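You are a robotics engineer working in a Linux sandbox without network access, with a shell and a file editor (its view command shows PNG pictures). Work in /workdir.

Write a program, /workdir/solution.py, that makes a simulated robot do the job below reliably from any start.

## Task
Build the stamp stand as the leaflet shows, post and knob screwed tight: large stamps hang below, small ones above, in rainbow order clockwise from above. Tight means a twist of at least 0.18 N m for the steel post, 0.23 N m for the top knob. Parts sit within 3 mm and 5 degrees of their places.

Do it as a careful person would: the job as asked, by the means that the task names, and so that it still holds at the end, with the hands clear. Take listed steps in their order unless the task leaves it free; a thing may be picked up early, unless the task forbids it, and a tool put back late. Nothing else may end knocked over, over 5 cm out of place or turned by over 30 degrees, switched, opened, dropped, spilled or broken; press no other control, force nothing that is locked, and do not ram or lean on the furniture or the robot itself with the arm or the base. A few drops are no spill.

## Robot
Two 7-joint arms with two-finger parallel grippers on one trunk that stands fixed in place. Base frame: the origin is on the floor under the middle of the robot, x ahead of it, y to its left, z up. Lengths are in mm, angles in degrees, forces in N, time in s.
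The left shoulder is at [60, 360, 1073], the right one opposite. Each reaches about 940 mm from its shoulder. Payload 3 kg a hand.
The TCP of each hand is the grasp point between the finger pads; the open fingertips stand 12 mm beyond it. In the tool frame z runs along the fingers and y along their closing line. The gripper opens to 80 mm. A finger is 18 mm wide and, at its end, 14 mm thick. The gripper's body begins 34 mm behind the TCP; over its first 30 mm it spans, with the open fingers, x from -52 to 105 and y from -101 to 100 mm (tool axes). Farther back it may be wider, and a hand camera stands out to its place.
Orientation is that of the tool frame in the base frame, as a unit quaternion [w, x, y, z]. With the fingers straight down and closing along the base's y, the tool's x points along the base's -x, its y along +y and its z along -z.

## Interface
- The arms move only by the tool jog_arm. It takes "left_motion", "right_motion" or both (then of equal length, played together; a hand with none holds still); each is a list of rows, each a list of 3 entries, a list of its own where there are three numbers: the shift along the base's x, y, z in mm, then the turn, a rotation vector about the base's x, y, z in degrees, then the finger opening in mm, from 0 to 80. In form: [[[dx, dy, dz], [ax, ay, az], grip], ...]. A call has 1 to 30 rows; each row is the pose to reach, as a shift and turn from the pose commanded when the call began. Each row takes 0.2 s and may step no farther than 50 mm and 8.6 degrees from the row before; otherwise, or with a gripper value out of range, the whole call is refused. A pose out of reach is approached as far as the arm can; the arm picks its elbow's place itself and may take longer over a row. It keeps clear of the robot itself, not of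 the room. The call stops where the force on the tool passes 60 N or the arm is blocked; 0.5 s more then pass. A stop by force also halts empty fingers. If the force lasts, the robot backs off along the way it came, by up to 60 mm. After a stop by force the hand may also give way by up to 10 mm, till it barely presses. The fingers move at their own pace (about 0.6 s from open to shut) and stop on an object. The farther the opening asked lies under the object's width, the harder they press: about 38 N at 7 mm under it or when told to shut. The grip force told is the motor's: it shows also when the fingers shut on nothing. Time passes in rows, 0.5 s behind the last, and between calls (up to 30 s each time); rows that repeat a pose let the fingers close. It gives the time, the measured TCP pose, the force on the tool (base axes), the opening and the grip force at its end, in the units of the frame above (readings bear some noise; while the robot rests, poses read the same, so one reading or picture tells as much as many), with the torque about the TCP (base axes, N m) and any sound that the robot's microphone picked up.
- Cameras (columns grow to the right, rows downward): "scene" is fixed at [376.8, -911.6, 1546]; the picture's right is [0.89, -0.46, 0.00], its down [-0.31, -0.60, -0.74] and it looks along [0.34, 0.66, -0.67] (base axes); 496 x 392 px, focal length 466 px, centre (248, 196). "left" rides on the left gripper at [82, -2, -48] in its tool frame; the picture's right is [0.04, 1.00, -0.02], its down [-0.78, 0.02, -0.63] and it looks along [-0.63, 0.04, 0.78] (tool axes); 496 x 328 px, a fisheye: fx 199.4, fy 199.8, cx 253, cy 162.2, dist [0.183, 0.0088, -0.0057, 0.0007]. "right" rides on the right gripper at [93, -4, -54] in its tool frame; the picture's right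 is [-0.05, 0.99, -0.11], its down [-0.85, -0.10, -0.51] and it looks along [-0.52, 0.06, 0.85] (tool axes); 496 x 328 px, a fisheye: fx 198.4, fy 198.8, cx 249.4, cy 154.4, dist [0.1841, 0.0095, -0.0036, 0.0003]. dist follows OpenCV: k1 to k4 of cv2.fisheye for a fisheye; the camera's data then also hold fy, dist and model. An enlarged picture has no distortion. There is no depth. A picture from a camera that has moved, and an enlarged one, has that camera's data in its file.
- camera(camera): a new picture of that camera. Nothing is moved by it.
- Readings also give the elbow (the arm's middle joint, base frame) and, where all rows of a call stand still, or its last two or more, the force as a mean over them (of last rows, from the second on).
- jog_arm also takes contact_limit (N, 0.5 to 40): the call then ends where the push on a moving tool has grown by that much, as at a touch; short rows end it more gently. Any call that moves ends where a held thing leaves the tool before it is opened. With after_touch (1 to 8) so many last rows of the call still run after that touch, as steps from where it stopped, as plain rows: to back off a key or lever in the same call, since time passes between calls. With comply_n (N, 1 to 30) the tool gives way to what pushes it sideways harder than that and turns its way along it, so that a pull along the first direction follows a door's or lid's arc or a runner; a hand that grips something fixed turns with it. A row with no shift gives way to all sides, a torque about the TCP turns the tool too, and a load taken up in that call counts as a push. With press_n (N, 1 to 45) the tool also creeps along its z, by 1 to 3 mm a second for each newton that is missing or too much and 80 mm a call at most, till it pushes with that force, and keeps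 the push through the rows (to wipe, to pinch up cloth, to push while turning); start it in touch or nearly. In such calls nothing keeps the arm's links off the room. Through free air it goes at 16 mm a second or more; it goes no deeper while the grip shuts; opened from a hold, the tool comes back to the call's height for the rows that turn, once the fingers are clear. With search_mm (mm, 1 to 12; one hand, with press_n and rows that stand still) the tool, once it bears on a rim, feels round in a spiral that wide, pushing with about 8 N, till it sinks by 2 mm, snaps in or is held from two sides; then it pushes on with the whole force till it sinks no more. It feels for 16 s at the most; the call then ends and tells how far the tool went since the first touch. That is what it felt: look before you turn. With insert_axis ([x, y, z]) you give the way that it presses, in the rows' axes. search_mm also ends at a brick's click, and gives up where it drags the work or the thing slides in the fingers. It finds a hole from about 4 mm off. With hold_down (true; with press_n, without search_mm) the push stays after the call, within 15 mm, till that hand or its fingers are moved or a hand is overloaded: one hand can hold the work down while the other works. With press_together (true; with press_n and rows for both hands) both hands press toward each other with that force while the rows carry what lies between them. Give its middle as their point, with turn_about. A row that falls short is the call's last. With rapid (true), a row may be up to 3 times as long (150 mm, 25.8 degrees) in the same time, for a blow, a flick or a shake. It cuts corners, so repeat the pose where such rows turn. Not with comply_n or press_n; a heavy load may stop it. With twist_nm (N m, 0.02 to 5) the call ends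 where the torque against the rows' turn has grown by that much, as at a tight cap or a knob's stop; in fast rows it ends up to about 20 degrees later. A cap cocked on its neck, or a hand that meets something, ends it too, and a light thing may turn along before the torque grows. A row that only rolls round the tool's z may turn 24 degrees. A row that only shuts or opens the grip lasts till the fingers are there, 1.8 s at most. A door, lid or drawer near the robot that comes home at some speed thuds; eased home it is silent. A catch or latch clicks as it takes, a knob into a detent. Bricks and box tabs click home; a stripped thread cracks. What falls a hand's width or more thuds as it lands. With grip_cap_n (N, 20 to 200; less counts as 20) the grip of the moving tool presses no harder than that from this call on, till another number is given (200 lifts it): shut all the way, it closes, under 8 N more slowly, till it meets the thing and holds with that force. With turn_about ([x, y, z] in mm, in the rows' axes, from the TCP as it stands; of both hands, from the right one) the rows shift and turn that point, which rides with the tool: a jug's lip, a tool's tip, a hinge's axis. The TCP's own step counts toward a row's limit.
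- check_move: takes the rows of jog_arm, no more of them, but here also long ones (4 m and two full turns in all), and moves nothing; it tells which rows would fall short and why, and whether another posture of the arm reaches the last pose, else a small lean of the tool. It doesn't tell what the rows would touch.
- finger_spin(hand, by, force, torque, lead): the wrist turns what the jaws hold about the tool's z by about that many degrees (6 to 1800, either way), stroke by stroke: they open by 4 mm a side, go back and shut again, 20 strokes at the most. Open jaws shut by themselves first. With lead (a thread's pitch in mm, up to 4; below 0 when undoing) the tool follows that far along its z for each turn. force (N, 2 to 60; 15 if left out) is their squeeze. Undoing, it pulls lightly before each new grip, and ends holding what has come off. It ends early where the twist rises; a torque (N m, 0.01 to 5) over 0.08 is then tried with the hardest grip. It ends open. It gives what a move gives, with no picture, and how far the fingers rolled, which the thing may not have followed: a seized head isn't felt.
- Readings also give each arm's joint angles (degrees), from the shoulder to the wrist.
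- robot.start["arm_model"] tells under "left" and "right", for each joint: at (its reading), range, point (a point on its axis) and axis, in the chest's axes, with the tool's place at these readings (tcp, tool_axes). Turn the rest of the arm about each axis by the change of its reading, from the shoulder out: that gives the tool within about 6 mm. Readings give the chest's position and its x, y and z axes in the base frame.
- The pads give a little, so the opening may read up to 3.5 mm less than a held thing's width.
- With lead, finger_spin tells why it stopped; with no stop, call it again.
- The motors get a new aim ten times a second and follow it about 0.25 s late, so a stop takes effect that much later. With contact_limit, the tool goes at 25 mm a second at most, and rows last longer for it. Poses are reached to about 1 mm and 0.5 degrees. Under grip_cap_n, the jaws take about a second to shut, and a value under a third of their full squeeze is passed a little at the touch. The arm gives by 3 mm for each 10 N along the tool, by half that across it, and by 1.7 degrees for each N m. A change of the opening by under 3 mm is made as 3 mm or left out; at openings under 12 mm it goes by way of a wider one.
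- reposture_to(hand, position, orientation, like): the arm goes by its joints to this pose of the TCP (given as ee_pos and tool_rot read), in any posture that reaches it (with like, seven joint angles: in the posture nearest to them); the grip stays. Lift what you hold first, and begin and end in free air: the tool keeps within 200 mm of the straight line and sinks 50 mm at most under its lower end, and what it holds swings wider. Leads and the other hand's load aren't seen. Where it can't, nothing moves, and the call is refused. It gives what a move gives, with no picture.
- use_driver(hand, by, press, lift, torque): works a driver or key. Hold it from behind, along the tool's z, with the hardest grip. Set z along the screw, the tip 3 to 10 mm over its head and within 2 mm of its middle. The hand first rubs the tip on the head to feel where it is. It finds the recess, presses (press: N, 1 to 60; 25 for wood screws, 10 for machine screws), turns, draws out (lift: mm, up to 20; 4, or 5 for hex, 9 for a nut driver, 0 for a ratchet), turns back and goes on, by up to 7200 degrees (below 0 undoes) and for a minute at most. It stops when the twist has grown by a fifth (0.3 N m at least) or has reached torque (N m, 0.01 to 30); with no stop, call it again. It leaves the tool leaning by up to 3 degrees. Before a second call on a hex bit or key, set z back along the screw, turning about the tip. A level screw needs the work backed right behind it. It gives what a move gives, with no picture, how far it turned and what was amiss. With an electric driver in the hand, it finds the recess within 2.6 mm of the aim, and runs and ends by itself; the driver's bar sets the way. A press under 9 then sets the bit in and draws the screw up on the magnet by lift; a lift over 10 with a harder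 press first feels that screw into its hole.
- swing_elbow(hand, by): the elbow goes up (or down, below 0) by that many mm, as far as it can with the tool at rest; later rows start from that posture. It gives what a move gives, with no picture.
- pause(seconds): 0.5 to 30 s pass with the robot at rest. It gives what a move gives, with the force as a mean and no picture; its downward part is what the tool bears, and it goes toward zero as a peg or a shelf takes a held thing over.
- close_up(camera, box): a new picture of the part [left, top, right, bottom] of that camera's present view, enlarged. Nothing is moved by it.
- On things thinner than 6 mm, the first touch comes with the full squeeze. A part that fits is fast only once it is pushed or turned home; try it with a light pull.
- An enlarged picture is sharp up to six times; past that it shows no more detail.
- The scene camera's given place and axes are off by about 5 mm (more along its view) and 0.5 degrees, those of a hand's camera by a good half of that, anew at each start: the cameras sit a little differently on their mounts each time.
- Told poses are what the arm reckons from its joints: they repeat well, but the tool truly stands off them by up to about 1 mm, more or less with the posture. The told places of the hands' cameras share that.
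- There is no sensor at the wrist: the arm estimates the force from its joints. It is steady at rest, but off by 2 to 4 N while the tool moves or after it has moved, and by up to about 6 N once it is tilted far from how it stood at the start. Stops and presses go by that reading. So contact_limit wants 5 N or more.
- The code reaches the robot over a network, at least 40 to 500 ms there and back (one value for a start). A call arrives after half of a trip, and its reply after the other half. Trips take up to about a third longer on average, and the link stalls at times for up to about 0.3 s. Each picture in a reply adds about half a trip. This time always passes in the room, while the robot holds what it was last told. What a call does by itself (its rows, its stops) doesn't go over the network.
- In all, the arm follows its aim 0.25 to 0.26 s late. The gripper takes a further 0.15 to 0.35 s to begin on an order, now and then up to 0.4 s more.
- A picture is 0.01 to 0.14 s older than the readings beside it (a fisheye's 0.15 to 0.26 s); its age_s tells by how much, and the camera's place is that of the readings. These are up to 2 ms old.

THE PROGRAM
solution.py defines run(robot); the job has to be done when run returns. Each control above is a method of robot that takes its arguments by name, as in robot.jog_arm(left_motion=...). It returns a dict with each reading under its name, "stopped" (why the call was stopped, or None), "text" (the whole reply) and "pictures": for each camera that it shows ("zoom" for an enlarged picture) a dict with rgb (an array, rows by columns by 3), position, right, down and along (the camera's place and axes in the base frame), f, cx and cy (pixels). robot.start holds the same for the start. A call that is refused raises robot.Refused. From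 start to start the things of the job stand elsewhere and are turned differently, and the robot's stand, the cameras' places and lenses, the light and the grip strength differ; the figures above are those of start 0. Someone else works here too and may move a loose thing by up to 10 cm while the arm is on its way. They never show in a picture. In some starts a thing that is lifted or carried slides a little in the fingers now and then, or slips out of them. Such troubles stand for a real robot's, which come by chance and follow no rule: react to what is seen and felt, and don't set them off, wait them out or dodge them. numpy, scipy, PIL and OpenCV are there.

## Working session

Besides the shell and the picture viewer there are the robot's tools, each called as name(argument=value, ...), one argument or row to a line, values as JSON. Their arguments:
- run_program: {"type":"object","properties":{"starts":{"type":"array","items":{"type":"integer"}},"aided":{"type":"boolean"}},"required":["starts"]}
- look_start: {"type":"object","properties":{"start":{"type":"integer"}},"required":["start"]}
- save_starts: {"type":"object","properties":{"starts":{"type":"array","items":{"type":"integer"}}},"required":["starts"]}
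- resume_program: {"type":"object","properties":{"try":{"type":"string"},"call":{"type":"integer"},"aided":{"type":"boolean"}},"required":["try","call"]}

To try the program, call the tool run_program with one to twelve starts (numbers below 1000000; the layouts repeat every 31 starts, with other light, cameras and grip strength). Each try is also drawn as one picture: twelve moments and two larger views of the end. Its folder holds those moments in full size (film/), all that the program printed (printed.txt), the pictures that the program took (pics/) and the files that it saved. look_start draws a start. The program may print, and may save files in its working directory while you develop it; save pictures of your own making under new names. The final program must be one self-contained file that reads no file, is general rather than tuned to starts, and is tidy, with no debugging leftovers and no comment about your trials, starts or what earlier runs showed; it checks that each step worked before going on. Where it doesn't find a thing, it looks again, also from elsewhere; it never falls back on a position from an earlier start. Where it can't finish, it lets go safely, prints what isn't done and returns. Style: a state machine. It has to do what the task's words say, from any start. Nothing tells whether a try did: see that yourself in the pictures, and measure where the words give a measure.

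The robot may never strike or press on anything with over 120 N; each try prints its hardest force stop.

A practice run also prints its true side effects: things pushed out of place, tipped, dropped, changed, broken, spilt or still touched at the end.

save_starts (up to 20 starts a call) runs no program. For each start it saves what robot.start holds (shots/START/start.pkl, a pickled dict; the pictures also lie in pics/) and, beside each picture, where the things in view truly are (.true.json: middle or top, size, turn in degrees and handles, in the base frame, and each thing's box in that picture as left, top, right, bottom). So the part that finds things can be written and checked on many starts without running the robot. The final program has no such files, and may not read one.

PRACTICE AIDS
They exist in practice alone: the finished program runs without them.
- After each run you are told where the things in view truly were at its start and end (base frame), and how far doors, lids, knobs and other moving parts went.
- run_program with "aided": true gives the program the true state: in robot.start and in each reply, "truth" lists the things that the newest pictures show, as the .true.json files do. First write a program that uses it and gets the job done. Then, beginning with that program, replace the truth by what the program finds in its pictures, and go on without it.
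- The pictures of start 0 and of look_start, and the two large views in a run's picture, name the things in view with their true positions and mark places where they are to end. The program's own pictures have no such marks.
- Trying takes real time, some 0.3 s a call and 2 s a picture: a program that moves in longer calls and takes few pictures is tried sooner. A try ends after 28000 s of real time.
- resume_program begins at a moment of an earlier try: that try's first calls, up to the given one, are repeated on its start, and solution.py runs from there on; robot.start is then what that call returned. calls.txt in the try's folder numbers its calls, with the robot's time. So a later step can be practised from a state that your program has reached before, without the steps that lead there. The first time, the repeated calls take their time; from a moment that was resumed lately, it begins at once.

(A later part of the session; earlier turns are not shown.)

```bash
cd /workdir/dev && cat e_scene.py f_plan.py
```

```text
# ---------------------------------------------------------------- the scene

STEPS = ("large disc", "post", "large stamp", "small disc", "knob", "small stamp")
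CARRIER = {
    "large disc": ("foot", SHOULDER), "post": ("large disc", HUB_TOP), "large stamp": ("large disc", PLATE - HEAD_UNDER),
    "small disc": ("post", SHOULDER), "knob": ("small disc", HUB_TOP), "small stamp": ("small disc", PLATE - HEAD_UNDER),
}
STUD_OF = {"large disc": "foot", "post": "foot", "small disc": "post", "knob": "post"}
MONITOR_BEHIND = 215.0


@functools.lru_cache(maxsize=None)
def surface_points(kind):
    points = []
    for _, radius, low, high in Part(kind, pose(), 1.0).cylinders():
        for z in np.linspace(low, high, int((high - low) / 16) + 2):
            for r in np.arange(radius, 3.0, -12.0) if z == high else [radius]:
                points.append(heading(np.linspace(0, 360, 6 + int(0.55 * r), endpoint=False)) * r + Z * z)
    return np.concatenate(points)


def sheet_points(corner, across, up, step):
    a, b = np.meshgrid(*(np.linspace(0, 1, int(norm(side) / step) + 2) for side in (across, up)))
    return corner + np.outer(a, across) + np.outer(b, up)


def move_together(parts, motion):
    for part in parts:
        part.T = motion @ part.T


class Scene:
    """What is known of the desk: the stand so far, the loose parts and those yet to be found."""

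    def __init__(self, desk, foot, discs, leaflet):
        self.desk, self.leaflet = desk, leaflet
        self.stand, self.loose = [foot], list(discs)
        self.missing = [Part(kind, foot.T, foot.scale, colour) for kind in OTHER_SIZE for colour in RAINBOW]
        self.missing += [Part(kind, foot.T, foot.scale) for kind in ("post", "knob")]
        self.stand_known = True
        self.area, self.block = None, None
        width, slope = (LEAFLET_WIDTH + 8) * Y, turn(Y * LEAFLET_LEAN) @ Z * LEAFLET_LENGTH
        self.fixed = apply(leaflet, np.concatenate([
            sheet_points(-width / 2 - 5 * X, width, slope, 12.0),
            sheet_points(-width / 2 + 5 * Z, width, X * slope[0], 25.0),
            sheet_points(MONITOR_BEHIND * X - 420 * Y, 760 * Y, 430 * Z, 22.0)]))

    @property
    def foot(self):
        return self.stand[0]

    @property
    def lead(self):
        """The part by which the stand is measured: its uppermost disc, or the bare foot."""
        return self.mounted("small disc") or self.mounted("large disc") or self.foot

    @property
    def known(self):
        return self.stand + self.loose

    def mounted(self, kind):
        return next((part for part in self.stand if part.kind == kind), None)

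    def put(self, part, group=None):
        """Files the part under the stand, the loose or the missing parts; under none while it is held."""
        for parts in (self.stand, self.loose, self.missing):
            if part in parts and part.kind != "foot":
                parts.remove(part)
        if group is not None and part.kind != "foot":
            group.append(part)

    def set_measures(self, desk, scale):
        for part in self.known + self.missing:
            part.T, part.scale = pose([*part.origin[:2], desk], part.T[:3, :3]), scale
        self.desk = desk

    def mark_out(self):
        """Notes the area that the kit lies in, which is sure to be desk, and the post's block."""
        points = np.concatenate([part.origin + RING * part.radius for part in self.known])
        self.area = cv2.convexHull(np.float32(points[:, :2]))
        post = next((part for part in self.loose if part.kind == "post"), None)
        if post is not None:
            self.block = post.origin.copy()
            self.fixed = np.concatenate([self.fixed, post.origin + np.outer([0, 8, 16, 24], Z)])

    def obstacles(self, without=()):
        parts = [part for part in self.known if part not in without]
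        return np.concatenate([self.fixed] + [apply(part.T, surface_points(part.kind) * part.scale) for part in parts])

    def place_of(self, part):
        """The pose in which the part belongs on the stand. A stamp's x axis points out of its slot."""
        kind, height = CARRIER[part.kind]
        carrier = self.mounted(kind)
        if not part.colour:
            yaw = (self.mounted("large disc") or part).yaw
            return pose([*self.mounted(STUD_OF[part.kind]).origin[:2], carrier.point(height)[2]], turn(Z * yaw))
        yaw = carrier.yaw - 60 * RAINBOW.index(part.colour)
        return pose(carrier.point(height) + heading(yaw) * (carrier.radius - SEAT_DEPTH * part.scale), turn(Z * yaw))

    def off_place(self, part):
        """How far the part is shifted from its place, and how far its slots are turned from the lower disc's."""
        place = self.place_of(part)
        return part.origin - place[:3, 3], wrap(part.yaw - bearing(place[:3, 0]), 60) * (part.kind == "small disc")

    def sits_well(self, part, most_shift=1.8, most_angle=2.0):
        shift, angle = self.off_place(part)
        return abs(angle) < most_angle and (not part.colour or norm(shift) < most_shift)

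    def find_on_stand(self, part, view):
        """Measures a disc on its stud or a stamp in its slot. False if it isn't there."""
        place, others = self.place_of(part), self.known
        for out in (0, 6, 12, 18) if part.colour else (0,):
            trial = part.at(pose(place[:3, 3] + out * place[:3, 0], turn(Z * part.yaw)))
            if not part.colour:
                turn_to_slots(trial, [view])
            fit([trial], [view], desk_freedoms(trial) + (slide(Z),) * (not part.colour), others)
            if trial.score >= GOOD_FIT and abs(trial.origin[2] - place[2, 3]) < 3.5:
                yaw = bearing(place[:3, 0]) + wrap(trial.yaw - bearing(place[:3, 0]), 60)
                part.T = pose(trial.origin, turn(Z * yaw))
                return True
        return False

    def free_spots(self, part, room):
        """Places on the desk with this much room all round."""
        spots = work_grid(12.0, self.desk).reshape(-1, 3)
        spots = spots[[cv2.pointPolygonTest(self.area, (x, y), True) > part.radius - 25 for x, y, _ in spots]]
        points = self.obstacles([part])
        gaps = cKDTree(points[points[:, 2] < self.desk + 130, :2]).query(spots[:, :2])[0]
        if self.block is not None:
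            gaps = np.minimum(gaps, norm(spots - self.block) - 65)
        return spots[gaps > room], gaps[gaps > room]

    def observe(self, view, held=()):
        """Brings the scene up to date with a view."""
        view.leaflet = self.leaflet
        if all(part.kind != "foot" for part in held):
            self.follow_stand(view, held)
        for part in list(self.loose):
            others = [*self.known, *held]
            if view.pixels_per_mm(part.centre) > 0.75 and Outline(part, view, others).share > 0.6:
                trial = part.at(part.T)
                part.score = fit([trial], [view], desk_freedoms(part), others, reach=4.0)
                if part.score >= GOOD_FIT:
                    part.T = trial.T
                elif part.score < 0.35:
                    self.put(part, self.missing)
        self.look_for_missing([view], held)

    def look_for_missing(self, views, held=()):
        for view in views:
            view.leaflet = self.leaflet
        for part in list(self.missing):
            may_be_mounted = self.stand_known and part.kind not in SCREWED and self.mounted(CARRIER[part.kind][0])
            if may_be_mounted and self.find_on_stand(part, views[-1]):
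                self.put(part, self.stand)
        for fallen in (False, True):
            for part in list(self.missing):
                if find(part, views, self.desk, [*self.known, *held], fallen):
                    self.put(part, self.loose)

    def follow_stand(self, view, held):
        """Measures the stand, and looks for it if it isn't where it was."""
        if self.stand_known:
            shown = [part for part in self.stand[::-1] if part.kind in PLATES and view.pixels_per_mm(part.centre) > 0.75
                     and unit(view.T[:3, 3] - part.origin)[2] > 0.28 and Outline(part, view, [*self.known, *held]).share > 0.3]
            self.stand_known = not shown or any(self.fit_stand(part, part.T, view, held) for part in shown)
        if not self.stand_known:
            lead = self.lead
            guesses = [lead] + candidates(lead, [view], lead.origin[2], others=self.loose, most=3)
            guesses += candidates(self.foot, [view], self.desk, others=self.loose, most=3)
            places = (self.likeliest_turn(lead, np.r_[guess.origin[:2], lead.origin[2]], view) for guess in guesses)
            self.stand_known = any(self.fit_stand(lead, T, view, held, 12.0) for T in places)

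    def fit_stand(self, plate, T, view, held, reach=5.0):
        """Fits one of the stand's plates, beginning at the pose T. Only the uppermost one makes fine corrections."""
        T = shifted(T, Z * (self.desk - self.foot.origin[2]))
        trials = [part.at(T @ inverse(plate.T) @ part.T) for part in self.stand]
        trial = trials[self.stand.index(plate)]
        if fit([trial], [view], (*desk_freedoms(plate), 0.15 * slide(Z)), [*trials, *self.loose, *held], reach) < GOOD_FIT:
            return False
        if plate is self.lead or norm(trial.origin - plate.origin) > 4:
            move_together(self.stand, trial.T @ inverse(plate.T))
        return True

    def likeliest_turn(self, lead, origin, view):
        """The pose of the stand's leading part at this place, turned by its slots and the stamps' colours."""
        trial = lead.at(pose(origin, lead.T[:3, :3]))
        if "disc" in lead.kind:
            turn_to_slots(trial, [view])

        def colours_seen(T):
            heads = [(part.hues, apply(T @ inverse(lead.T), part.point(HEAD_TOP - 5) + RING * 7)) for part in self.stand if part.colour]
            return sum(view.tint(view.project(head), hues).sum() for hues, head in heads)

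        return max((turned(trial.T, Z * 60 * k) for k in range(6)), key=colours_seen)


# ---------------------------------------------------------------- planning

HAND_BOXES = (
    ((-22, -103, -60), (22, 103, -33)),
    ((-33, -103, -106), (33, 103, -55)),
    ((-54, -19, -84), (-28, 19, -43)),
    ((25, -20, -104), (80, 20, -66)),
    ((-50, -92, -160), (50, 92, -104)),
    ((-62, -62, -270), (62, 62, -160)),
)
GRASP_TILTS = {"stamp": (0, 8, 15, 22, 30, -15, -25, -35, -45), "disc": (0, 10, -12, -22, -32), "other": (0, 15, -15, -30, -42)}
LYING_TILTS = (-48, -43, 0)
HOVER, LIFT, SLOT_LIFT, STUD_GAP, SPARE_OPENING = 60.0, 40.0, 12.0, 18.0, 13.0
EASY_COST = 16.0
LEAST_ROOM, AMPLE_ROOM, TRAVEL_ROOM = 2.5, 12.0, 16.0

Grasp = collections.namedtuple("Grasp", "cost part arm tilt T")


def fingertip_depth(tilt):
    return 12 * np.cos(np.radians(tilt)) + 9 * abs(np.sin(np.radians(tilt)))


def grasp_height(part, tilt):
    """How far above its lower end an upright part is gripped."""
    if part.colour:
        return HEAD_UNDER * part.scale + 2.5 + fingertip_depth(tilt)
    if "disc" in part.kind:
        return PLATE * part.scale + 1.8 + fingertip_depth(tilt)
    return KNOB_UNDER * part.scale + 8 if part.kind == "knob" else STUD_TOP * part.scale - 30


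def hover_over(T):
    return shifted(T, -HOVER * T[:3, 2])


class Planner:
    """Chooses grasps and ways that the arms can reach and that keep them clear of everything."""

    def __init__(self, scene, arms):
        self.scene, self.arms = scene, arms
        self.banned = []

    def room(self, arm, T, points, opening, held=None):
        """The least distance from the arm, and from what it holds (in the tool frame), to the points."""
        camera = arm.mount[:3, 3] - 11 * arm.mount[:3, 2]
        boxes = np.array([*HAND_BOXES, (camera - 19, camera + 19), *finger_boxes(opening)], float)
        middles, halves = boxes.mean(1), (boxes[:, 1] - boxes[:, 0]) / 2
        lowest = T[2, 3] + middles @ T[2, :3] - halves @ abs(T[2, :3])
        room = min(30.0, lowest[:len(HAND_BOXES) + 1].min() - self.scene.desk)
        local = (points - T[:3, 3]) @ T[:3, :3]
        local = local[(abs(local[:, 0]) < 150) & (abs(local[:, 1]) < 130)]
        near = local[local[:, 2] < 40]
        if len(near):
            room = min(room, norm(np.maximum(abs(near[:, None] - middles) - halves, 0)).min())
        if held is not None and len(local):
            room = min(room, held.distance(local).min())
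        flange = T[:3, 3] - WRIST_BACK * T[:3, 2]
        tall = points[points[:, 2] > flange[2] - 95] - flange
        if len(tall):
            forearm = unit(arm.shoulder - flange)
            room = min(room, norm(tall - np.outer(np.clip(tall @ forearm, 0, 400), forearm)).min() - 62)
        return room

    def cost(self, arm, poses, points, opening, held=None):
        """How awkward a run through the poses is; infinite if it can't be done. `held` counts at the first."""
        last = poses[-1]
        if not all(arm.reaches(T) for T in (poses[0], last)) or any(
                arm is other and norm(T[:3, 3] - last[:3, 3]) < 15 and norm(turn_vector(T[:3, :3].T @ last[:3, :3])) < 16
                for other, T in self.banned):
            return np.inf
        room = np.inf
        for T in poses[::-1]:
            room = min(room, self.room(arm, T, points, opening, held if T is poses[0] else None))
            if room < LEAST_ROOM:
                return np.inf
        return (max(0.0, AMPLE_ROOM - room) + 0.06 * max(0.0, arm.stretch(last) - 630)
                + 0.05 * angle_between(last[:3, 2], -Z) + 0.02 * abs(arm.roll(last)))

    def grasps(self, part, tilts=None, yaws=range(0, 360, 12)):
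        """The best grasp of the part for each arm and each tilt of the tool."""
        points = self.scene.obstacles([part] + [self.scene.mounted(CARRIER[part.kind][0])] if part in self.scene.stand[1:] else [part])
        points = points[norm((points - part.origin)[:, :2]) < 420]
        if not part.upright and abs(part.axis[2]) < 0.7:
            tilts, yaws = LYING_TILTS, [bearing(part.axis), bearing(-part.axis)]
        found = []
        for arm, tilt in itertools.product(self.arms, tilts or GRASP_TILTS.get(part.kind.split()[-1], GRASP_TILTS["other"])):
            if part.upright:
                point = part.origin + part.axis * grasp_height(part, tilt)
            else:
                point = part.origin + part.axis * np.mean(part.cylinders()[GRIP_PIECE[part.kind]][2:])
                point[2] = max(point[2], self.scene.desk + 2 + fingertip_depth(tilt))
            if arm.stretch(pose(point, tool_axes(arm.azimuth(point), abs(tilt)))) > WRIST_REACH[1]:
                continue
            options = []
            for T in (pose(point, tool_axes(yaw, tilt)) for yaw in yaws):
                if T[:3, 2] @ part.axis < 0.3 or part.axis[2] < -0.7:
                    way = [hover_over(T), shifted(T, -T[:3, 2] * HOVER / 3), shifted(T, Z * LIFT), T]
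                    options.append(Grasp(self.cost(arm, way, points, part.grip_width + SPARE_OPENING), part, arm, tilt, T))
            found += sorted(options, key=lambda grasp: grasp.cost)[:1]
        return sorted((grasp for grasp in found if np.isfinite(grasp.cost)), key=lambda grasp: grasp.cost)

    def way_in(self, part, place, hold, spin, on_desk=False):
        """The tool's poses that bring a held part to a place, turned by `spin` about its own axis."""
        if on_desk:
            offsets = [LIFT * Z, 0 * Z]
        elif part.colour:
            out = place[:3, 0] * (SEAT_DEPTH * part.scale + part.radius + 9)
            offsets = [out + SLOT_LIFT * Z, SLOT_LIFT * Z, 0 * Z]
        else:
            offsets = [(self.scene.mounted(STUD_OF[part.kind]).point(STUD_TOP)[2] + STUD_GAP - place[2, 3]) * Z, 0 * Z]
        return [shifted(turned(place, Z * spin), offset) @ inverse(hold) for offset in offsets]

    def placing(self, arm, part, hold, place, on_desk=False):
        """The cost and the spin of the best way to bring a held part to a place."""
        points = self.scene.obstacles([part] if on_desk else [part, self.scene.mounted(CARRIER[part.kind][0])])
        points = points[norm((points - place[:3, 3])[:, :2]) < 420]
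        if not on_desk and not part.colour:
            points = points[norm((points - place[:3, 3])[:, :2]) > 20]
        options = []
        for spin in range(0, 360, 60 if part.kind == "small disc" and not on_desk else 12):
            way = self.way_in(part, place, hold, spin, on_desk)
            cost = self.cost(arm, way, points, part.grip_width + SPARE_OPENING, part.at(hold))
            if part.colour and not on_desk:
                cost += 0.02 * abs(wrap(bearing(way[-1][:3, 0]) - bearing(place[:3, 0])))
            options.append((cost, spin))
        return min(options)

    def best_direct(self, grasps, place):
        """The grasp with which one hand best takes a part all the way to a place, and what that costs
        on top of the part's easiest grasp."""
        best = np.inf, None
        for grasp in grasps:
            cost = grasp.cost - grasps[0].cost + 10 * (grasp.tilt != 0 and grasp.part.kind in SCREWED)
            if cost < best[0] - 2:
                cost += self.placing(grasp.arm, grasp.part, inverse(grasp.T) @ grasp.part.T, place)[0]
                if cost < best[0]:
                    best = cost, grasp
        return best

    def next_move(self, grasps):
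        """How far to turn the stand first, if at all, and the grasp to go on with; None if there is none."""
        def options(angle):
            motion = turned(pose(), -angle * Z, self.scene.foot.origin)
            found = [self.best_direct(choice, motion @ self.scene.place_of(part)) for part, choice in grasps.items()]
            return sorted(found, key=lambda option: option[0])

        now = options(0)
        if now[0][0] < EASY_COST or not next(iter(grasps)).colour:
            return 0, now[0][1]
        turns = {angle: options(angle) for angle in range(30, 271, 30)}
        angle = min(turns, key=lambda angle: sum(min(cost, 2.5 * EASY_COST) for cost, _ in turns[angle]))
        return (angle, turns[angle][0][1]) if turns[angle][0][0] < now[0][0] - 4 else (0, now[0][1])

    def resting_place(self, arm, part, hold):
        """A free place and spin to set a held part down at, upright if it can be, and handy for the stand."""
        foot = self.scene.foot
        builder = min(self.arms, key=lambda other: norm(foot.origin - other.shoulder))
        for lean in (0, 12, 90, 108):
            spots, gaps = self.scene.free_spots(part, part.height + 10 if lean >= 90 else part.radius + 12)
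            far = norm((spots - builder.shoulder)[:, :2]) - (750 if part is foot else 690)
            rating = norm(spots - part.origin) + 6 * np.maximum(far, 0) + 4 * np.maximum(part.radius + 45 - gaps, 0)
            leaning = turn(unit(swing(hold[:3, 2], -Z)) @ hold[:3, :3] * -lean)
            tried = []
            for spot in spots[np.argsort(rating)]:
                if len(tried) < 25 and all(norm(spot - other) > 30 for other in tried):
                    tried.append(spot)
                    place = pose(spot - Z * part.at(pose(rotation=leaning)).lowest, leaning)
                    cost, spin = self.placing(arm, part, hold, place, on_desk=True)
                    if cost < 16:
                        return place, spin
        raise Trouble(f"there is no place to set the {part} down")

    def route(self, arm, goal, held=None, without=()):
        """The stations of a clear way to the goal, as low over the desk as there is one."""
        points, start = self.scene.obstacles(without), arm.T
        ends = [(T, self.room(arm, T, points, arm.gap, held)) for T in (start, goal)]

        def clear(a, b):
            for T in arm.way(a, b, step=22.0, ramp=1):
                needed = min(TRAVEL_ROOM, *(room - 1 + 0.15 * max(0.0, norm(T[:3, 3] - end[:3, 3]) - 40
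                                            + 2 * norm(turn_vector(T[:3, :3].T @ end[:3, :3]))) for end, room in ends))
                if not arm.reaches(T, 8.0) or self.room(arm, T, points, arm.gap, held) < needed:
                    return False
            return True

        def raised(T, height, back):
            T = shifted(T, Z * (height - T[2, 3]))
            return shifted(T, -heading(arm.azimuth(T[:3, 3])) * max(back, 1.1 * (arm.stretch(T) - WRIST_REACH[1])))

        if clear(start, goal):
            return [goal]
        for rise, back in itertools.product(range(0, 330, 30), (0.0, 70.0)):
            height = max(start[2, 3], goal[2, 3]) + rise
            stations = [raised(start, height, back), raised(goal, height, back), goal]
            if clear(*stations[:2]) and clear(start, stations[0]) and clear(*stations[1:]):
                return stations
        return None
```

```bash
cd /workdir/dev && sed -n 1,270p g_job.py
```

```text
# ---------------------------------------------------------------- the job

OVERVIEW_HEIGHT = 1115.0
OVERVIEWS = ((440.0, 10.0), (380.0, 0.0), (490.0, 14.0))
CALIBRATION_POSES = ((-70, 0, 290), (-70, 0, 165), (0, 18, 165), (85, 0, 165), (165, -22, 165))
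SEARCH_GRID = tuple(itertools.product((500.0, 780.0), (-620.0, -360.0, -100.0, 160.0, 400.0)))
STROKE, THREAD_TURNS = 270.0, (2.5, 8.0)
SNUG_TWIST, PROOF_TWIST, MOST_TWIST = 0.4, 0.3, 0.8
MOST_SETBACKS, MOST_ADJUSTMENTS = 10, 3


class Job:
    """The state machine. Each state is a method that returns the next state, or None at the end."""

    def __init__(self, robot):
        readings = dict(robot.start)
        self.robot = robot
        self.arms = [Arm(robot, hand, readings) for hand in HANDS]
        self.arm = self.arms[1]
        self.scene = self.planner = None
        self.views, self.measures = [], {}
        self.overviews = itertools.cycle(OVERVIEWS)
        self.part = self.grasp = self.hold = None
        self.relay, self.spin, self.stand_turn = False, 0.0, 0.0
        self.way_out = []
        self.wound, self.post_squeeze = 0.0, FULL_SQUEEZE
        self.tight, self.inspected = set(), set()
        self.setbacks, self.adjustments = collections.Counter(), collections.Counter()

    def run(self):
        state = self.survey
        while state is not None:
            try:
                state = state()
            except (Trouble, self.robot.Refused) as trouble:
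                self.setbacks[self.part] += 1
                if self.setbacks[self.part] < MOST_SETBACKS:
                    state = self.recover
                else:
                    print(f"Giving up: {trouble}.")
                    state = self.finish

    # ------------------------------------------------------------ moves and looks that the states share

    def held(self):
        return [] if self.hold is None else [self.part.at(self.arm.T @ self.hold)]

    def travel(self, goal, purpose=None, opening=None):
        """Takes the working arm to the goal. If it can't get there, the pose `purpose` isn't chosen again."""
        arm = self.arm
        if opening is not None:
            arm.opening = opening
        held = None if self.hold is None else self.part.at(self.hold)
        stations = self.planner.route(arm, goal, held, [self.part] if held else [])
        if stations is None or not arm.can_go(*stations, *([] if purpose is None else [purpose])):
            self.planner.banned.append((arm, goal if purpose is None else purpose))
            raise Trouble(f"the {arm.hand} arm has no way to the {self.part}")
        arm.move(*stations)

    def park(self, arm):
        self.arm = arm
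        goal = pose([400.0, 500.0 * arm.side, OVERVIEW_HEIGHT], tool_axes(0.0))
        if not arm.is_at(goal, 30.0):
            self.travel(goal)
            arm.unwind()

    def use(self, arm):
        """Makes this the working arm, with the other one out of its way."""
        self.park(self.arms[1 - self.arms.index(arm)])
        self.arm = arm
        return arm

    def look(self, point=None, radius=None, beside=()):
        """Takes a picture and measures in it the held part, the stand and the loose parts."""
        view = self.arm.look(point, radius)
        if self.hold is not None:
            self.hold = measure_hold(self.part, self.hold, view, self.scene.known)
        self.scene.observe(view, [*self.held(), *beside])
        if point is not None and (self.scene.missing or not self.scene.stand_known):
            self.scene.observe(self.arm.look(), [*self.held(), *beside])
        return view

    def go_and_look(self, point, roll, height=230.0, radius=None):
        """Looks at a point from nearby, with the hand rolled so far from its usual yaw."""
        arm = self.use(min(self.arms, key=lambda arm: norm(point - arm.shoulder) - 150 * (arm is self.arm)))
        yaw = arm.azimuth(point) - arm.side * roll
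        T = pose(point - 70 * heading(yaw) + height * Z, tool_axes(yaw))
        points = self.scene.obstacles()
        while arm.stretch(T) > WRIST_REACH[1] - 10 or self.planner.room(arm, T, points, 80.0) < 25:
            T = shifted(T, 10 * Z - 15 * heading(arm.azimuth(T[:3, 3])))
        self.travel(T)
        return self.look(None if radius is None else point, radius)

    def take(self, grasp):
        """Closes the fingers on a part, after a last look at it. False if things have moved since the plan."""
        part, arm, scene = grasp.part, self.use(grasp.arm), self.scene
        before = {other: other.T for other in scene.known}
        self.travel(hover_over(grasp.T), grasp.T, part.grip_width + SPARE_OPENING)
        self.look(*(self.stand_ball() if part in scene.stand else (part.centre, part.radius + 70)))
        if not scene.stand_known or scene.missing or any(norm(p.origin - T[:3, 3]) > 8 for p, T in before.items()):
            return False
        if part.upright:
            T = shifted(grasp.T, part.origin - before[part][:3, 3])
        else:
            T = part.T @ inverse(before[part]) @ grasp.T
        self.way_out = [hover_over(T)]
        if arm.creep(shifted(T, -24 * T[:3, 2])) or arm.creep(T):
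            raise Trouble(f"the fingers met something at the {part}")
        self.close_on(part)
        return True

    def close_on(self, part):
        """Grips the part. The wider knob is squeezed less than the post, so that it can't turn the post along."""
        self.arm.grip(0, self.post_squeeze * self.scene.mounted("post").radius / part.radius if part.kind == "knob"
                      and part in self.scene.stand else FULL_SQUEEZE)
        if abs(self.arm.gap + 1 - part.grip_width) > 4.5:
            raise Trouble(f"the fingers didn't close on the {part}")

    def carry(self, part):
        """Notes that the part now rides with the hand, midway between the fingers."""
        self.hold = inverse(self.arm.T) @ part.T
        self.hold[1, 3] = 0.0
        self.scene.put(part)

    def release(self):
        """Opens the fingers and draws the hand back."""
        arm = self.arm
        if self.hold is not None:
            self.part.T, self.hold = arm.T @ self.hold, None
        self.way_out = [hover_over(arm.T)]
        arm.grip(max(arm.gap, self.part.grip_width) + SPARE_OPENING - 2)
        self.back_out()

    def back_out(self):
        way, self.way_out = self.way_out, []
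        if way:
            self.arm.move(*way, step=12.0)

    def stand_ball(self):
        lead = self.scene.lead
        return lead.centre, lead.radius + 35

    def line_up(self, back):
        """Brings the held part near its place and measures both. Returns the way in, or None if it has changed."""
        def way_in():
            return self.planner.way_in(self.part, self.scene.place_of(self.part), self.hold, self.spin)

        planned = way_in()
        self.travel(shifted(planned[0], back), planned[-1])
        self.look()
        way = way_in()
        change = inverse(planned[0]) @ way[0]
        return way if self.scene.stand_known and norm(change[:3, 3]) < 7 and norm(turn_vector(change[:3, :3])) < 5 else None

    def top_grasp(self, part, angle):
        """A grasp along the axis of the post or the knob, from which the hand can roll clockwise by the angle."""
        point = part.origin + Z * grasp_height(part, 0)
        arm = min(self.arms, key=lambda arm: max(arm.stretch(pose(point, DOWN)), 660 + (arm is not self.arm)))
        low, high = ROLL_RANGE[arm.hand]
        return Grasp(0.0, part, arm, 0, pose(point, tool_axes(arm.azimuth(point) + np.clip(angle / 2, low + 5 + angle, high - 5))))

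    def stroke(self, angle, speed, sink, **options):
        """Rolls clockwise by `speed` a row while aiming `sink` mm lower. Returns the angle and whether it stopped."""
        arm, start = self.arm, self.arm.T
        self.way_out = [hover_over(start)]
        angles = np.linspace(0, angle, int(np.ceil(abs(angle) / speed)) + 1)
        poses = [shifted(turned(start, start[:3, 2] * a), -Z * (sink + (sink > 0) * THREAD_PITCH * a / 360)) for a in angles]
        stopped = arm.play([poses[0], *poses, shifted(poses[-1], Z * sink)], **options)
        return arm.attitude(start)[1] - arm.attitude(arm.T)[1], bool(stopped)

    def roll_left(self):
        """How far the hand can still roll clockwise."""
        return self.arm.roll(self.arm.T) - ROLL_RANGE[self.arm.hand][0] - 5

    def regrip(self):
        """Opens the fingers, rolls back for a full stroke and closes them again on the post or the knob."""
        arm, part = self.arm, self.part
        arm.grip(part.grip_width + SPARE_OPENING)
        start, angle = arm.T, STROKE - self.roll_left()
        rolls = [turned(start, -start[:3, 2] * angle * share) for share in eased(abs(angle) / 22, 2)]
        thread_left = max(1.0, THREAD_PITCH * (4.5 - self.wound / 360))
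        height = self.scene.place_of(part)[2, 3] + grasp_height(part, 0) + thread_left
        goal = pose([*part.origin[:2], height], tool_axes(arm.attitude(start)[1] + angle))
        if arm.play(rolls + arm.way(rolls[-1], goal)):
            raise Trouble(f"the hand met something at the {part}")
        self.close_on(part)

    # ------------------------------------------------------------ states: getting to know the desk

    def survey(self):
        """Looks over the desk from above and finds its height, the foot, the discs and the leaflet."""
        (left, right), (x, tilt) = self.arms, next(self.overviews)
        self.views = []
        for arm, y in ((right, -520.0), (left, 0.0), (left, 280.0), (right, -250.0)):
            rise = Z * max(0.0, OVERVIEW_HEIGHT - 60 - arm.T[2, 3])
            arm.move(shifted(arm.T, rise), pose([x, y, OVERVIEW_HEIGHT], tool_axes(0.0, tilt)))
            self.views.append((arm, arm.look()))
        views = sorted((view for _, view in self.views), key=lambda view: view.T[1, 3])
        desk, parts = find_desk_height(views), []
        for kind in PLATES:
            parts.append(first_sight(kind, parts[0].scale if parts else 1.0, views, desk, parts))
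            if parts[-1] is None:
                raise Trouble(f"the {kind} isn't to be seen")
        leaflet = find_leaflet(views, parts[0])
        if leaflet is None:
            raise Trouble("the leaflet isn't to be seen")
        self.scene = Scene(desk, parts[0], parts[1:], leaflet)
        self.planner = Planner(self.scene, self.arms)
        return self.calibrate

    def calibrate(self):
        """Looks at a large part from all round, to learn how a camera sits, the desk's height and the kit's scale."""
        arm = next((arm for arm in self.arms[::-1] if arm not in self.measures), None)
        if arm is None:
            return self.take_stock
        self.use(arm)
        part = min(self.scene.known, key=lambda part: norm(part.origin - arm.shoulder))
        azimuth, views = arm.azimuth(part.origin), []
        for roll, tilt, height in CALIBRATION_POSES:
            T = pose(part.origin + Z * height, tool_axes(azimuth - arm.side * roll, tilt))
            self.travel(shifted(T, -heading(azimuth) * max(20 + 1.5 * abs(tilt), 1.1 * (arm.stretch(T) - 680))))
            views.append(arm.look(part.point(10.0), 110.0))
            if rough_fit(part, views[-1]).score < GOOD_FIT:
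                raise Trouble(f"the {part} isn't where it was")
        if fit_mount(part, views, ()) < 0.7:
            raise Trouble(f"the {arm.hand} camera's views don't agree")
        arm.mount = views[0].mount
        self.measures[arm] = part.origin[2], part.scale
        return self.calibrate

    def take_stock(self):
        """Finds the small parts in the survey's views."""
        for arm, view in self.views:
            view.mount = arm.mount
        self.scene.set_measures(*np.mean(list(self.measures.values()), 0))
        self.scene.look_for_missing([view for _, view in self.views])
        return self.search

    def search(self):
        """Looks from other places until nothing is missing."""
        scene = self.scene
        last_seen = (scene.missing[0] if scene.missing and scene.stand_known else scene.foot).origin
        outlooks = [(last_seen[:2], roll) for roll in (0, 80, -70, 160)] * (scene.area is not None)
        outlooks += [(spot, roll) for roll in (0, 80) for spot in SEARCH_GRID]
        for spot, roll in outlooks:
            if scene.stand_known and not scene.missing:
                break
            with contextlib.suppress(Trouble):
                self.views.append((self.arm, self.go_and_look(np.array([*spot, scene.desk]), roll)))
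        if scene.missing or not scene.stand_known:
            print(f"Not found: the {scene.missing[0] if scene.missing else 'stand'}.")
            return self.finish
        if scene.area is None:
            tell_colours_apart([part for part in scene.loose if part.colour], [view for _, view in self.views])
            scene.mark_out()
        return self.choose

    # ------------------------------------------------------------ states: building

    def choose(self):
        """Decides what comes next in the leaflet's order, and how to get at it."""
        scene, planner = self.scene, self.planner
        if self.hold is not None:
            return self.deliver
        if scene.missing or not scene.stand_known:
            return self.search
        top = scene.stand[-1].kind
        for self.part in (part for part in scene.stand[1:] if part.kind == top):
```

```bash
cd /workdir/dev && sed -n 271,520p g_job.py; cat z_dev.py; cat mk; cat rp.py; cat lg
```

```text
            if top in SCREWED and self.part not in self.tight:
                return self.screw
            if not scene.sits_well(self.part) and self.adjustments[self.part] < MOST_ADJUSTMENTS:
                return self.adjust
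        if top in OTHER_SIZE and top not in self.inspected and all(part.kind != top for part in scene.loose):
            return self.inspect
        if not scene.loose:
            return self.finish
        if top == "foot" and min(arm.stretch(pose(scene.foot.point(2 * STUD_TOP), DOWN)) for arm in self.arms) > WRIST_REACH[1]:
            return self.plan_relay({scene.foot: planner.grasps(scene.foot)})
        step = min(STEPS.index(part.kind) for part in scene.loose)
        grasps = {part: planner.grasps(part) for part in scene.loose if part.kind == STEPS[step]}
        self.stand_turn, self.grasp = planner.next_move(grasps)
        if self.grasp is None:
            return self.plan_relay(grasps)
        self.part, self.relay = self.grasp.part, False
        return self.turn_stand if self.stand_turn else self.fetch

    def plan_relay(self, grasps):
        """Picks a part to be set down in a handier place: one that is due, or else one that is in its way."""
        self.part = next(iter(grasps))
        neighbours = sorted(self.scene.loose, key=lambda other: norm(other.origin - self.part.origin))[1:4]
        for options in itertools.chain(grasps.values(), map(self.planner.grasps, neighbours)):
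            if options:
                self.grasp, self.part, self.relay = options[0], options[0].part, True
                return self.fetch
        raise Trouble(f"the {self.part} can't be gripped")

    def fetch(self):
        """Picks the chosen part up. A disc will hide the stand, so the stand is measured first."""
        part, arm = self.part, self.use(self.grasp.arm)
        if "disc" in part.kind and not self.relay:
            self.sight_stud()
        if not self.take(self.grasp):
            return self.choose
        self.carry(part)
        self.way_out = [shifted(arm.T, LIFT * Z)]
        self.back_out()
        if "disc" in part.kind:
            self.look()
        return self.deliver

    def sight_stud(self):
        stud = self.scene.mounted(STUD_OF[self.part.kind]).point(STUD_TOP)
        T = pose(stud + 40 * Z, tool_axes(self.arm.azimuth(stud)))
        self.travel(shifted(T, T[:3, 0] * max(0.0, 1.1 * (self.arm.stretch(T) - WRIST_REACH[1] + 3))))
        self.look(*self.stand_ball())

    def deliver(self):
        """Decides where the held part goes: to its place if the hand can take it there, else back to the desk."""
        if self.relay or not self.scene.stand_known:
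            return self.set_down
        cost, self.spin = self.planner.placing(self.arm, self.part, self.hold, self.scene.place_of(self.part))
        if not np.isfinite(cost):
            return self.set_down
        return self.hang if self.part.colour else self.mount

    def set_down(self):
        """Sets the held part down on a free spot of the desk."""
        arm, part = self.arm, self.part
        place, spin = self.planner.resting_place(arm, part, self.hold)
        above, down = self.planner.way_in(part, place, self.hold, spin, on_desk=True)
        self.travel(above, down)
        self.way_out = [above]
        arm.creep(shifted(down, 3 * Z), limit=6.0) or arm.creep(shifted(down, -4 * Z), step=1.5, limit=5.0)
        self.scene.put(part, self.scene.loose)
        self.release()
        part.T = pose([*part.origin[:2], place[2, 3]], turn(Z * spin) @ place[:3, :3])
        self.look(part.centre, part.radius + 70)
        return self.choose

    def mount(self):
        """Lowers a disc, the post or the knob over its stud."""
        arm, part = self.arm, self.part
        way = self.line_up(0 * Z)
        if way is None:
            return self.deliver
        above, seat = way
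        tip = above[2, 3] - STUD_GAP
        self.way_out = [above]
        touched = arm.creep(shifted(above, (6 - STUD_GAP) * Z), limit=6.0) or arm.creep(shifted(seat, -4 * Z), step=2.5, limit=6.0)
        if touched and arm.T[2, 3] > tip - 3:
            arm.play([arm.T] * 4, press_n=8.0, search_mm=5.0, insert_axis=[0.0, 0.0, -1.0])
            touched = arm.creep(shifted(arm.T, Z * (seat[2, 3] - 4 - arm.T[2, 3])), step=2.5, limit=6.0)
        if not touched or arm.T[2, 3] > (tip - 3 if part.kind in SCREWED else seat[2, 3] + 3):
            self.relay = "disc" in part.kind
            raise Trouble(f"the {part} didn't go onto its stud")
        if part.kind in SCREWED:
            self.scene.put(part, self.scene.stand)
            self.wound = 0.0
            return self.screw
        self.release()
        return self.check

    def hang(self):
        """Slides a stamp's neck into its slot and lowers its head onto the disc."""
        arm = self.arm
        out = self.scene.place_of(self.part)[:3, 0]
        way = self.line_up(35 * Z + 10 * out)
        if way is None:
            return self.deliver
        entry, over, seat = way
        self.way_out = [arm.T]
        if arm.creep(entry, shifted(entry, -out * (self.part.radius + 2))):
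            raise Trouble(f"the {self.part} met something before its slot")
        self.way_out = [entry] + self.way_out
        if arm.creep(over, shifted(seat, 0.3 * Z), step=4.0, limit=8.0) and norm((arm.T - seat)[:2, 3]) > 2.5:
            raise Trouble(f"the {self.part} didn't slide into its slot")
        self.release()
        return self.check

    def check(self):
        """Measures where the part that was just let go has come to rest."""
        scene, part = self.scene, self.part
        view = self.look(*self.stand_ball(), beside=[part]) if part.colour else self.look(beside=[part])
        if not scene.find_on_stand(part, view):
            scene.put(part, scene.missing)
            raise Trouble(f"the {part} isn't on the stand")
        scene.put(part, scene.stand)
        return self.choose

    def adjust(self):
        """Takes a part that is on the stand but off its place, and moves it there."""
        scene, part = self.scene, self.part
        self.adjustments[part] += 1
        grasps = self.planner.grasps(part)
        if not grasps or not self.take(min(grasps, key=lambda grasp: grasp.cost - 5 * (grasp.arm is self.arm))):
            return self.choose
        self.carry(part)
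        if "disc" in part.kind:
            self.look()
        shift, angle = scene.off_place(self.held()[0])
        start, goal = self.arm.T, turned(shifted(self.arm.T, -shift * [1, 1, 0]), -angle * Z)
        self.arm.creep(shifted(start, 3 * Z), shifted(goal, 3 * Z), goal, step=2.0)
        self.release()
        return self.check

    def screw(self):
        """Gets a hold of the post or the knob, which stands on its stud, with the tool along its axis."""
        part, scene, hold = self.part, self.scene, self.hold
        if hold is None:
            return self.run_down if self.take(self.top_grasp(part, STROKE)) else self.choose
        if angle_between(hold[:3, 2], -Z) < 3 and norm(hold[:3, 3] - Z * grasp_height(part, 0)) < 3:
            part.T, self.hold = pose(self.arm.T[:3, 3] - Z * hold[2, 3]), None
            return self.run_down
        self.release()
        part.T = pose([*scene.place_of(part)[:2, 3], part.origin[2]])
        return self.screw

    def run_down(self):
        """Makes one stroke down the thread. Pressing on the part keeps the foot from turning along."""
        if self.roll_left() < 30:
            self.regrip()
        angle, snug = self.stroke(self.roll_left(), 12.0, 6.0, twist_nm=SNUG_TWIST)
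        self.wound += angle
        return self.tighten if snug or self.wound > 360 * THREAD_TURNS[1] else self.run_down

    def tighten(self):
        """Tries slowly whether the part bears more than the twist asked for. The post then gets all that the grip gives."""
        part, scene = self.part, self.scene
        self.regrip()
        overdue = self.wound > 360 * THREAD_TURNS[1]
        angle, firm = self.stroke(45.0, 3.0, 9.0 if overdue else 6.0, twist_nm=PROOF_TWIST)
        self.wound += angle
        if not firm and not overdue:
            return self.run_down
        if not firm:
            raise Trouble(f"the {part} doesn't get tight")
        if self.wound < 360 * THREAD_TURNS[0]:
            self.wound += self.stroke(self.roll_left() - STROKE, 6.0, 0.0)[0]
            raise Trouble(f"the {part} binds on its thread")
        if part.kind == "post":
            self.stroke(20.0, 3.0, 8.0, twist_nm=MOST_TWIST)
            self.post_squeeze = self.arm.squeeze
        self.release()
        part.T = scene.place_of(part)
        self.tight.add(part)
        self.look(*self.stand_ball())
        return self.choose

    def turn_stand(self):
        """Turns the whole stand clockwise by its top, to bring empty slots to the front."""
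        self.part = self.scene.mounted("knob") or self.scene.mounted("post")
        if self.take(self.top_grasp(self.part, self.stand_turn)):
            angle, _ = self.stroke(self.stand_turn, 10.0, -1.5)
            move_together(self.scene.stand, turned(pose(), -angle * Z, self.part.origin))
            self.release()
            self.look(*self.stand_ball())
        return self.choose

    def inspect(self):
        """Looks at the stand from three sides once a tier is full, to see that every stamp still hangs in its slot."""
        scene = self.scene
        top, stamps = scene.stand[-1].kind, [part for part in scene.stand if part.colour]
        expected, found = set(), set()
        for roll in (140, 30, -80):
            view = self.go_and_look(scene.lead.origin, roll, 120.0, 125.0)
            if not scene.stand_known:
                return self.choose
            shown = {stamp for stamp in stamps if Outline(stamp, view, scene.known).share > 0.35} - found
            expected |= shown
            found |= {stamp for stamp in shown if scene.find_on_stand(stamp, view)}
        for self.part in expected - found:
            scene.put(self.part, scene.missing)
            raise Trouble(f"the {self.part} has left its slot")
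        self.inspected.add(top)
        return self.choose

    # ------------------------------------------------------------ states: trouble and the end

    def recover(self):
        """Gets the hand back into free air after a trouble and finds out what it still holds."""
        arm = self.arm
        if self.scene is None or len(self.measures) < len(self.arms):
            return self.survey
        if self.hold is not None and arm.gap < 3:
            self.part.T, self.hold = arm.T @ self.hold, None
            self.scene.put(self.part, self.scene.missing)
            self.way_out = [shifted(arm.T, LIFT * Z)] * bool(self.way_out)
        if self.hold is None and arm.opening == 0:
            arm.grip(arm.gap + SPARE_OPENING)
        self.back_out()
        self.look()
        return self.choose

    def finish(self):
        """Lets go of what is held, takes the hands away and says what isn't done."""
        steps = [self.back_out, self.set_down] if self.hold is not None else [self.release] * (self.arm.opening == 0)
        steps += [functools.partial(self.park, arm) for arm in self.arms if self.planner]
        for step in steps:
            with contextlib.suppress(Trouble, self.robot.Refused):
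                step()
        undone = self.undone()
        print(f"Not done: {'; '.join(undone)}." if undone else "The stamp stand is built.")
        return None

    def undone(self):
        scene = self.scene
        if scene is None or scene.area is None:
            return ["the whole stand"]
        absent = scene.loose + scene.missing + self.held()
        return ([f"the {part} isn't on the stand" for part in absent]
                + [f"the {part} isn't tight" for part in scene.stand if part.kind in SCREWED and part not in self.tight]
                + [f"the {part} is off its place" for part in scene.stand[1:] if not scene.sits_well(part, 3.0, 5.0)])


def run(robot):
    Job(robot).run()


# ================================================================ DEV LOGGING (not in the final file)
import pickle, time, traceback, types, base64, io
np.set_printoptions(precision=1, suppress=True, linewidth=200)
LOG = open('log.txt', 'w'); DV = types.SimpleNamespace(n=0, t=0.0, truth={}, job=None, pic=0, depth=0)
def log(*a): print('%4d %5.0f' % (DV.n, DV.t), *a, file=LOG, flush=True)
def plain(job):
    sc = job.scene; ps = sc.stand + sc.loose + sc.missing
    if job.part is not None and job.part not in ps: ps = ps + [job.part]
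    ix = lambda L: [ps.index(p) for p in L]
    return dict(parts=[dict(p.__dict__) for p in ps], groups={k: ix(getattr(sc, k)) for k in ('stand', 'loose', 'missing')},
                scene={k: v for k, v in sc.__dict__.items() if k not in ('stand', 'loose', 'missing')}, tight=ix(job.tight),
                arms=[dict(mount=a.mount, white=a.white, opening=a.opening, squeeze_cap=a.squeeze_cap, lens=a.lens) for a in job.arms], arm=job.arms.index(job.arm),
                readings={k: v for k, v in job.arm.readings.items() if k not in ('pictures', 'truth')}, hold=job.hold, relay=job.relay, more=dict(wound=job.wound, post_squeeze=job.post_squeeze, inspected=job.inspected),
                part=None if job.part is None else ps.index(job.part), n=DV.n)
def restore(robot, d):
    robot.start = dict(d['readings'], pictures={h: a['lens'] for h, a in zip(HANDS, d['arms'])})
    job = Job(robot); ps = []
    for e in d['parts']:
        ps.append(Part(e['kind'], e['T'], e['scale'], e['colour'])); ps[-1].__dict__.update(e)
    sc = job.scene = Scene(d['scene']['desk'], ps[0], [], d['scene']['leaflet']); sc.__dict__.update(d['scene'])
    for k, v in d['groups'].items(): setattr(sc, k, [ps[i] for i in v])
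    for a, e in zip(job.arms, d['arms']): a.__dict__.update(e); job.measures[a] = (sc.desk, ps[0].scale)
    job.planner = Planner(sc, job.arms); job.tight = {ps[i] for i in d['tight']}; job.arm = job.arms[d['arm']]
    job.hold, job.relay, job.part = d['hold'], d['relay'], None if d['part'] is None else ps[d['part']]; DV.n = d['n']; job.__dict__.update(d.get('more', {}))
    return job
class Spy:
    def __init__(s, robot): s.r = robot; s.start = robot.start; s.Refused = robot.Refused
    def __getattr__(s, name):
        def f(**kw):
            DV.n += 1; r = getattr(s.r, name)(**kw); DV.t = r.get('time', DV.t)
            for t in r.get('truth') or []: DV.truth[t['name']] = t
            h = 'left' if 'left_motion' in kw else kw.get('hand', 'right')
            if name == 'check_move' and 'every row' not in r['text']: log('   CHECK', r['text'][:400].replace('\n', ' '), DV.job.arm.readings[h + '_joint angles'])
            if name in ('jog_arm', 'reposture_to'):
                o = {k: v for k, v in kw.items() if 'motion' not in k}
                extra = [l for l in r['text'].split('\n') if not l.startswith(('time', 'left', 'right', 'chest', 'stopped'))]
                log('    .' if not (r['stopped'] or extra) else '    !', h[0], len(kw.get(h + '_motion', [])), *o.items(), r[h + '_ee_pos'], 'F', r[h + '_ft_force'], 'Mz', r[h + '_moment'][2], 'gap', r[h + '_finger_gap'], r[h + '_grasp_force'], 'q', np.round(r[h + '_joint angles']).astype(int), (r['stopped'] or '')[:90], ' '.join(extra)[:250])
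            if name == 'close_up': DV.last = r['pictures']['zoom']
            return r
        return f
def tname(p): return {'foot': 'stamp stand foot', 'post': 'steel post', 'knob': 'top knob'}.get(p.kind, str(p).replace(' disc', ' slotted disc'))
def terr(p):
    t = DV.truth.get(tname(p))
    return '' if not t else f"err {p.centre - t['centre']} tilt {t['tilt']} yaw {t['yaw']}" + (f" dyaw {wrap(p.yaw - t['yaw'] - 30, 60):.1f}" if 'disc' in p.kind else '')
def patch(owner, name, after=None, before=None):
    old = getattr(owner, name) if owner else globals()[name]
    def new(*a, **k):
        if before: before(*a, **k)
        t = time.process_time(); r = old(*a, **k); DV.cpu = time.process_time() - t
        if after: after(r, *a, **k)
        return r
    new.__name__ = name
    setattr(owner, name, new) if owner else globals().__setitem__(name, new)
def state(name):
    old = getattr(Job, name)
    def new(job):
        if name in ('choose', 'deliver', 'screw', 'recover') and job.scene: pickle.dump(plain(job), open(f'st_{DV.n:04d}.pkl', 'wb'))
        log(name.upper(), job.part, job.arm.hand)
        if DV.n > STOP_CALL or DV.t > STOP_TIME or (name == 'choose' and job.hold is None and len(job.scene.stand) >= STOP_STAND and job.scene.stand[-1].kind not in SCREWED): return None
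        try: return old(job)
        except (Trouble, job.robot.Refused) as e: log('  TROUBLE', repr(e)); raise
    new.__name__ = name; setattr(Job, name, new)
for _n in 'survey calibrate take_stock search choose fetch deliver set_down mount hang check adjust screw run_down tighten turn_stand inspect recover finish'.split(): state(_n)
def _look(view, arm, *a, **k):
    job = DV.job; DV.pic = DV.n
    p = dict(DV.last); p['rgb'] = cv2.imencode('.png', np.ascontiguousarray(p['rgb']))[1]
    d = plain(job) if job.scene else None
    if d:
        for e in d['arms']: e['lens'] = {**e['lens'], 'rgb': None}
    pickle.dump(dict(picture=p, tool=view.tool, mount=view.mount, gap=view.gap, white=arm.white, state=d, truth=dict(DV.truth)), open(f'v_{DV.n:04d}.pkl', 'wb'))
patch(Arm, 'look', _look)
patch(Scene, 'fit_stand', lambda r, sc, lead, T, view, *a: log('  stand', lead, r, '%.2f' % DV.fit, 'el %.2f' % unit(view.T[:3, 3] - lead.origin)[2], 'moved', lead.origin - T[:3, 3], '%.1f' % wrap(lead.yaw - bearing(T[:3, 0])), terr(lead)))
patch(None, 'fit', lambda r, *a, **k: setattr(DV, 'fit', r))
patch(None, 'fit_mount', lambda r, p, vs, *a: log('  calib', p, '%.2f scale %.4f' % (r, p.scale), p.origin, terr(p)))
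patch(None, 'measure_hold', lambda r, p, hold, view, *a: log('  hold', p, '%.2f' % DV.fit, 'tcp shift', apply(r @ inverse(hold), 0 * Z), 'rot', turn_vector(r[:3, :3] @ hold[:3, :3].T), terr(p.at(view.tool @ r))))
def _on(r, sc, p, *a):
    sh, ang = sc.off_place(p); pl = sc.place_of(p); s = ''
    c = DV.truth.get(tname(sc.mounted(CARRIER[p.kind][0]))); t = DV.truth.get(tname(p))
    if c and t and p.colour:
        d = np.subtract(t['centre'], c['centre']); rr = norm(d[:2]); s = 'TRUE r %+.1f t %+.1f' % (rr - (sc.mounted(CARRIER[p.kind][0]).radius - SEAT_DEPTH * p.scale), rr * np.radians(wrap(bearing(d) - c['yaw'] - 30, 60)))
    log('  placed', p, r, '%.2f' % DV.fit, 'off', sh @ pl[:3, :3], '%.1f' % ang, s, terr(p))
patch(Scene, 'find_on_stand', _on)
patch(Scene, 'put', None, lambda sc, p, g=None: (g is sc.missing or p in sc.missing and sc.area is not None) and log('  LOST' if g is sc.missing else '  FOUND', p, '%.2f' % p.score, p.origin, p.axis, terr(p)))
patch(Planner, 'next_move', lambda r, pl, g: log('  plan turn', r[0], r[1] and (str(r[1].part), r[1].arm.hand, r[1].tilt, round(r[1].arm.roll(r[1].T)), round(r[1].cost, 1)), 'cpu %.1f' % DV.cpu))
def _stroke(r, job, *a, **k):
    s = ''
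    if DV.truth and TRUTH_LOOKS:
        job.robot.camera(camera=job.arm.hand); s = [(n.split()[0][:2], DV.truth[n]['centre'], DV.truth[n]['yaw']) for n in ('stamp stand foot', 'large slotted disc', 'steel post', 'small slotted disc') if n in DV.truth]
    log('  stroke', np.round(a), k, '-> %.0f' % r[0], r[1], s)
patch(Job, 'stroke', _stroke)
patch(Job, 'line_up', lambda r, job, *a: log('  way', r and [T[:3, 3] for T in r]))
STOP_CALL, STOP_STAND, TRUTH_LOOKS, RESUME, FIRST = 2500, 99, False, None, 'choose'
STOP_TIME = 1300
def run(robot):
    spy = Spy(robot)
    for t in robot.start.get('truth') or []: DV.truth[t['name']] = t
    try:
        if RESUME:
            job = DV.job = restore(spy, pickle.loads(base64.b64decode(RESUME))); job.survey = getattr(job, FIRST)
        else: job = DV.job = Job(spy)
        job.run()
    except Exception: log('CRASH', traceback.format_exc()); print('CRASH')
    log('END cpu %.0f' % time.process_time())
#!/bin/bash
# mk [final] | mk [VAR=value ...] [resume=statefile]
cd /workdir/dev
cat a_shapes.py b_vision.py c_find.py d_arm.py e_scene.py f_plan.py g_job.py > ../solution.py
[ "$1" = final ] && exit
cat z_dev.py >> ../solution.py
for a in "$@"; do case $a in resume=*) echo "RESUME='$(base64 -w0 ../runs/${a#resume=})'";; *.py) cat $a;; *) echo "$a";; esac >> ../solution.py; done
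python3 -m py_compile ../solution.py; rm -rf ../__pycache__
"""replay of logged views"""
exec(open('/workdir/dev/vt.py').read().replace('__file__','"/workdir/dev/vt.py"'))
import types
_z=open('/workdir/dev/z_dev.py').read()
DV=types.SimpleNamespace(n=0,truth={})
exec(_z[_z.index('def plain'):_z.index('class Spy')]); exec(_z[_z.index('def tname'):_z.index('def patch')])
def rv(run,n):
    d=pickle.load(open(f'/workdir/runs/{run}/v_{n:04d}.pkl','rb')); p=dict(d['picture']); p['rgb']=cv2.imdecode(p['rgb'],1)
    v=View(p,d['tool'],d['mount'],d['gap'],d['white']); DV.truth=d['truth']; job=None
    if d['state']:
        job=restore(types.SimpleNamespace(),d['state']); v.leaflet=job.scene.leaflet
    return job,v
def rs(run,n): return restore(types.SimpleNamespace(),pickle.load(open(f'/workdir/runs/{run}/st_{n:04d}.pkl','rb')))
def lines(run,word): return [(int(l.split()[0]),l.rstrip()) for l in open(f'/workdir/runs/{run}/log.txt') if word in l and l.split()[0].isdigit()]
def runs(pat): return sorted(os.path.basename(p) for p in glob.glob('/workdir/runs/'+pat))
#!/bin/bash
# lg run from to [all]
awk -v a=$2 -v b=$3 '$1>=a && $1<=b' /workdir/runs/$1/log.txt | { [ -n "$4" ] && cat || grep -v '     \. '; } | sed -e 's/; the c.*//' -e 's/\.0\([],)]\)/\1/g' -e "s/np.float64//;s/('contact_limit', /(cl /;s/ (left hand)//;s/ (right hand)//;s/the force on the tool changed by as much as was asked/force/;s/the torque grew by the amount asked/twist/;s/  */ /g;s/, /,/g;s/'//g" | cut -c1-${W:-210}
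```

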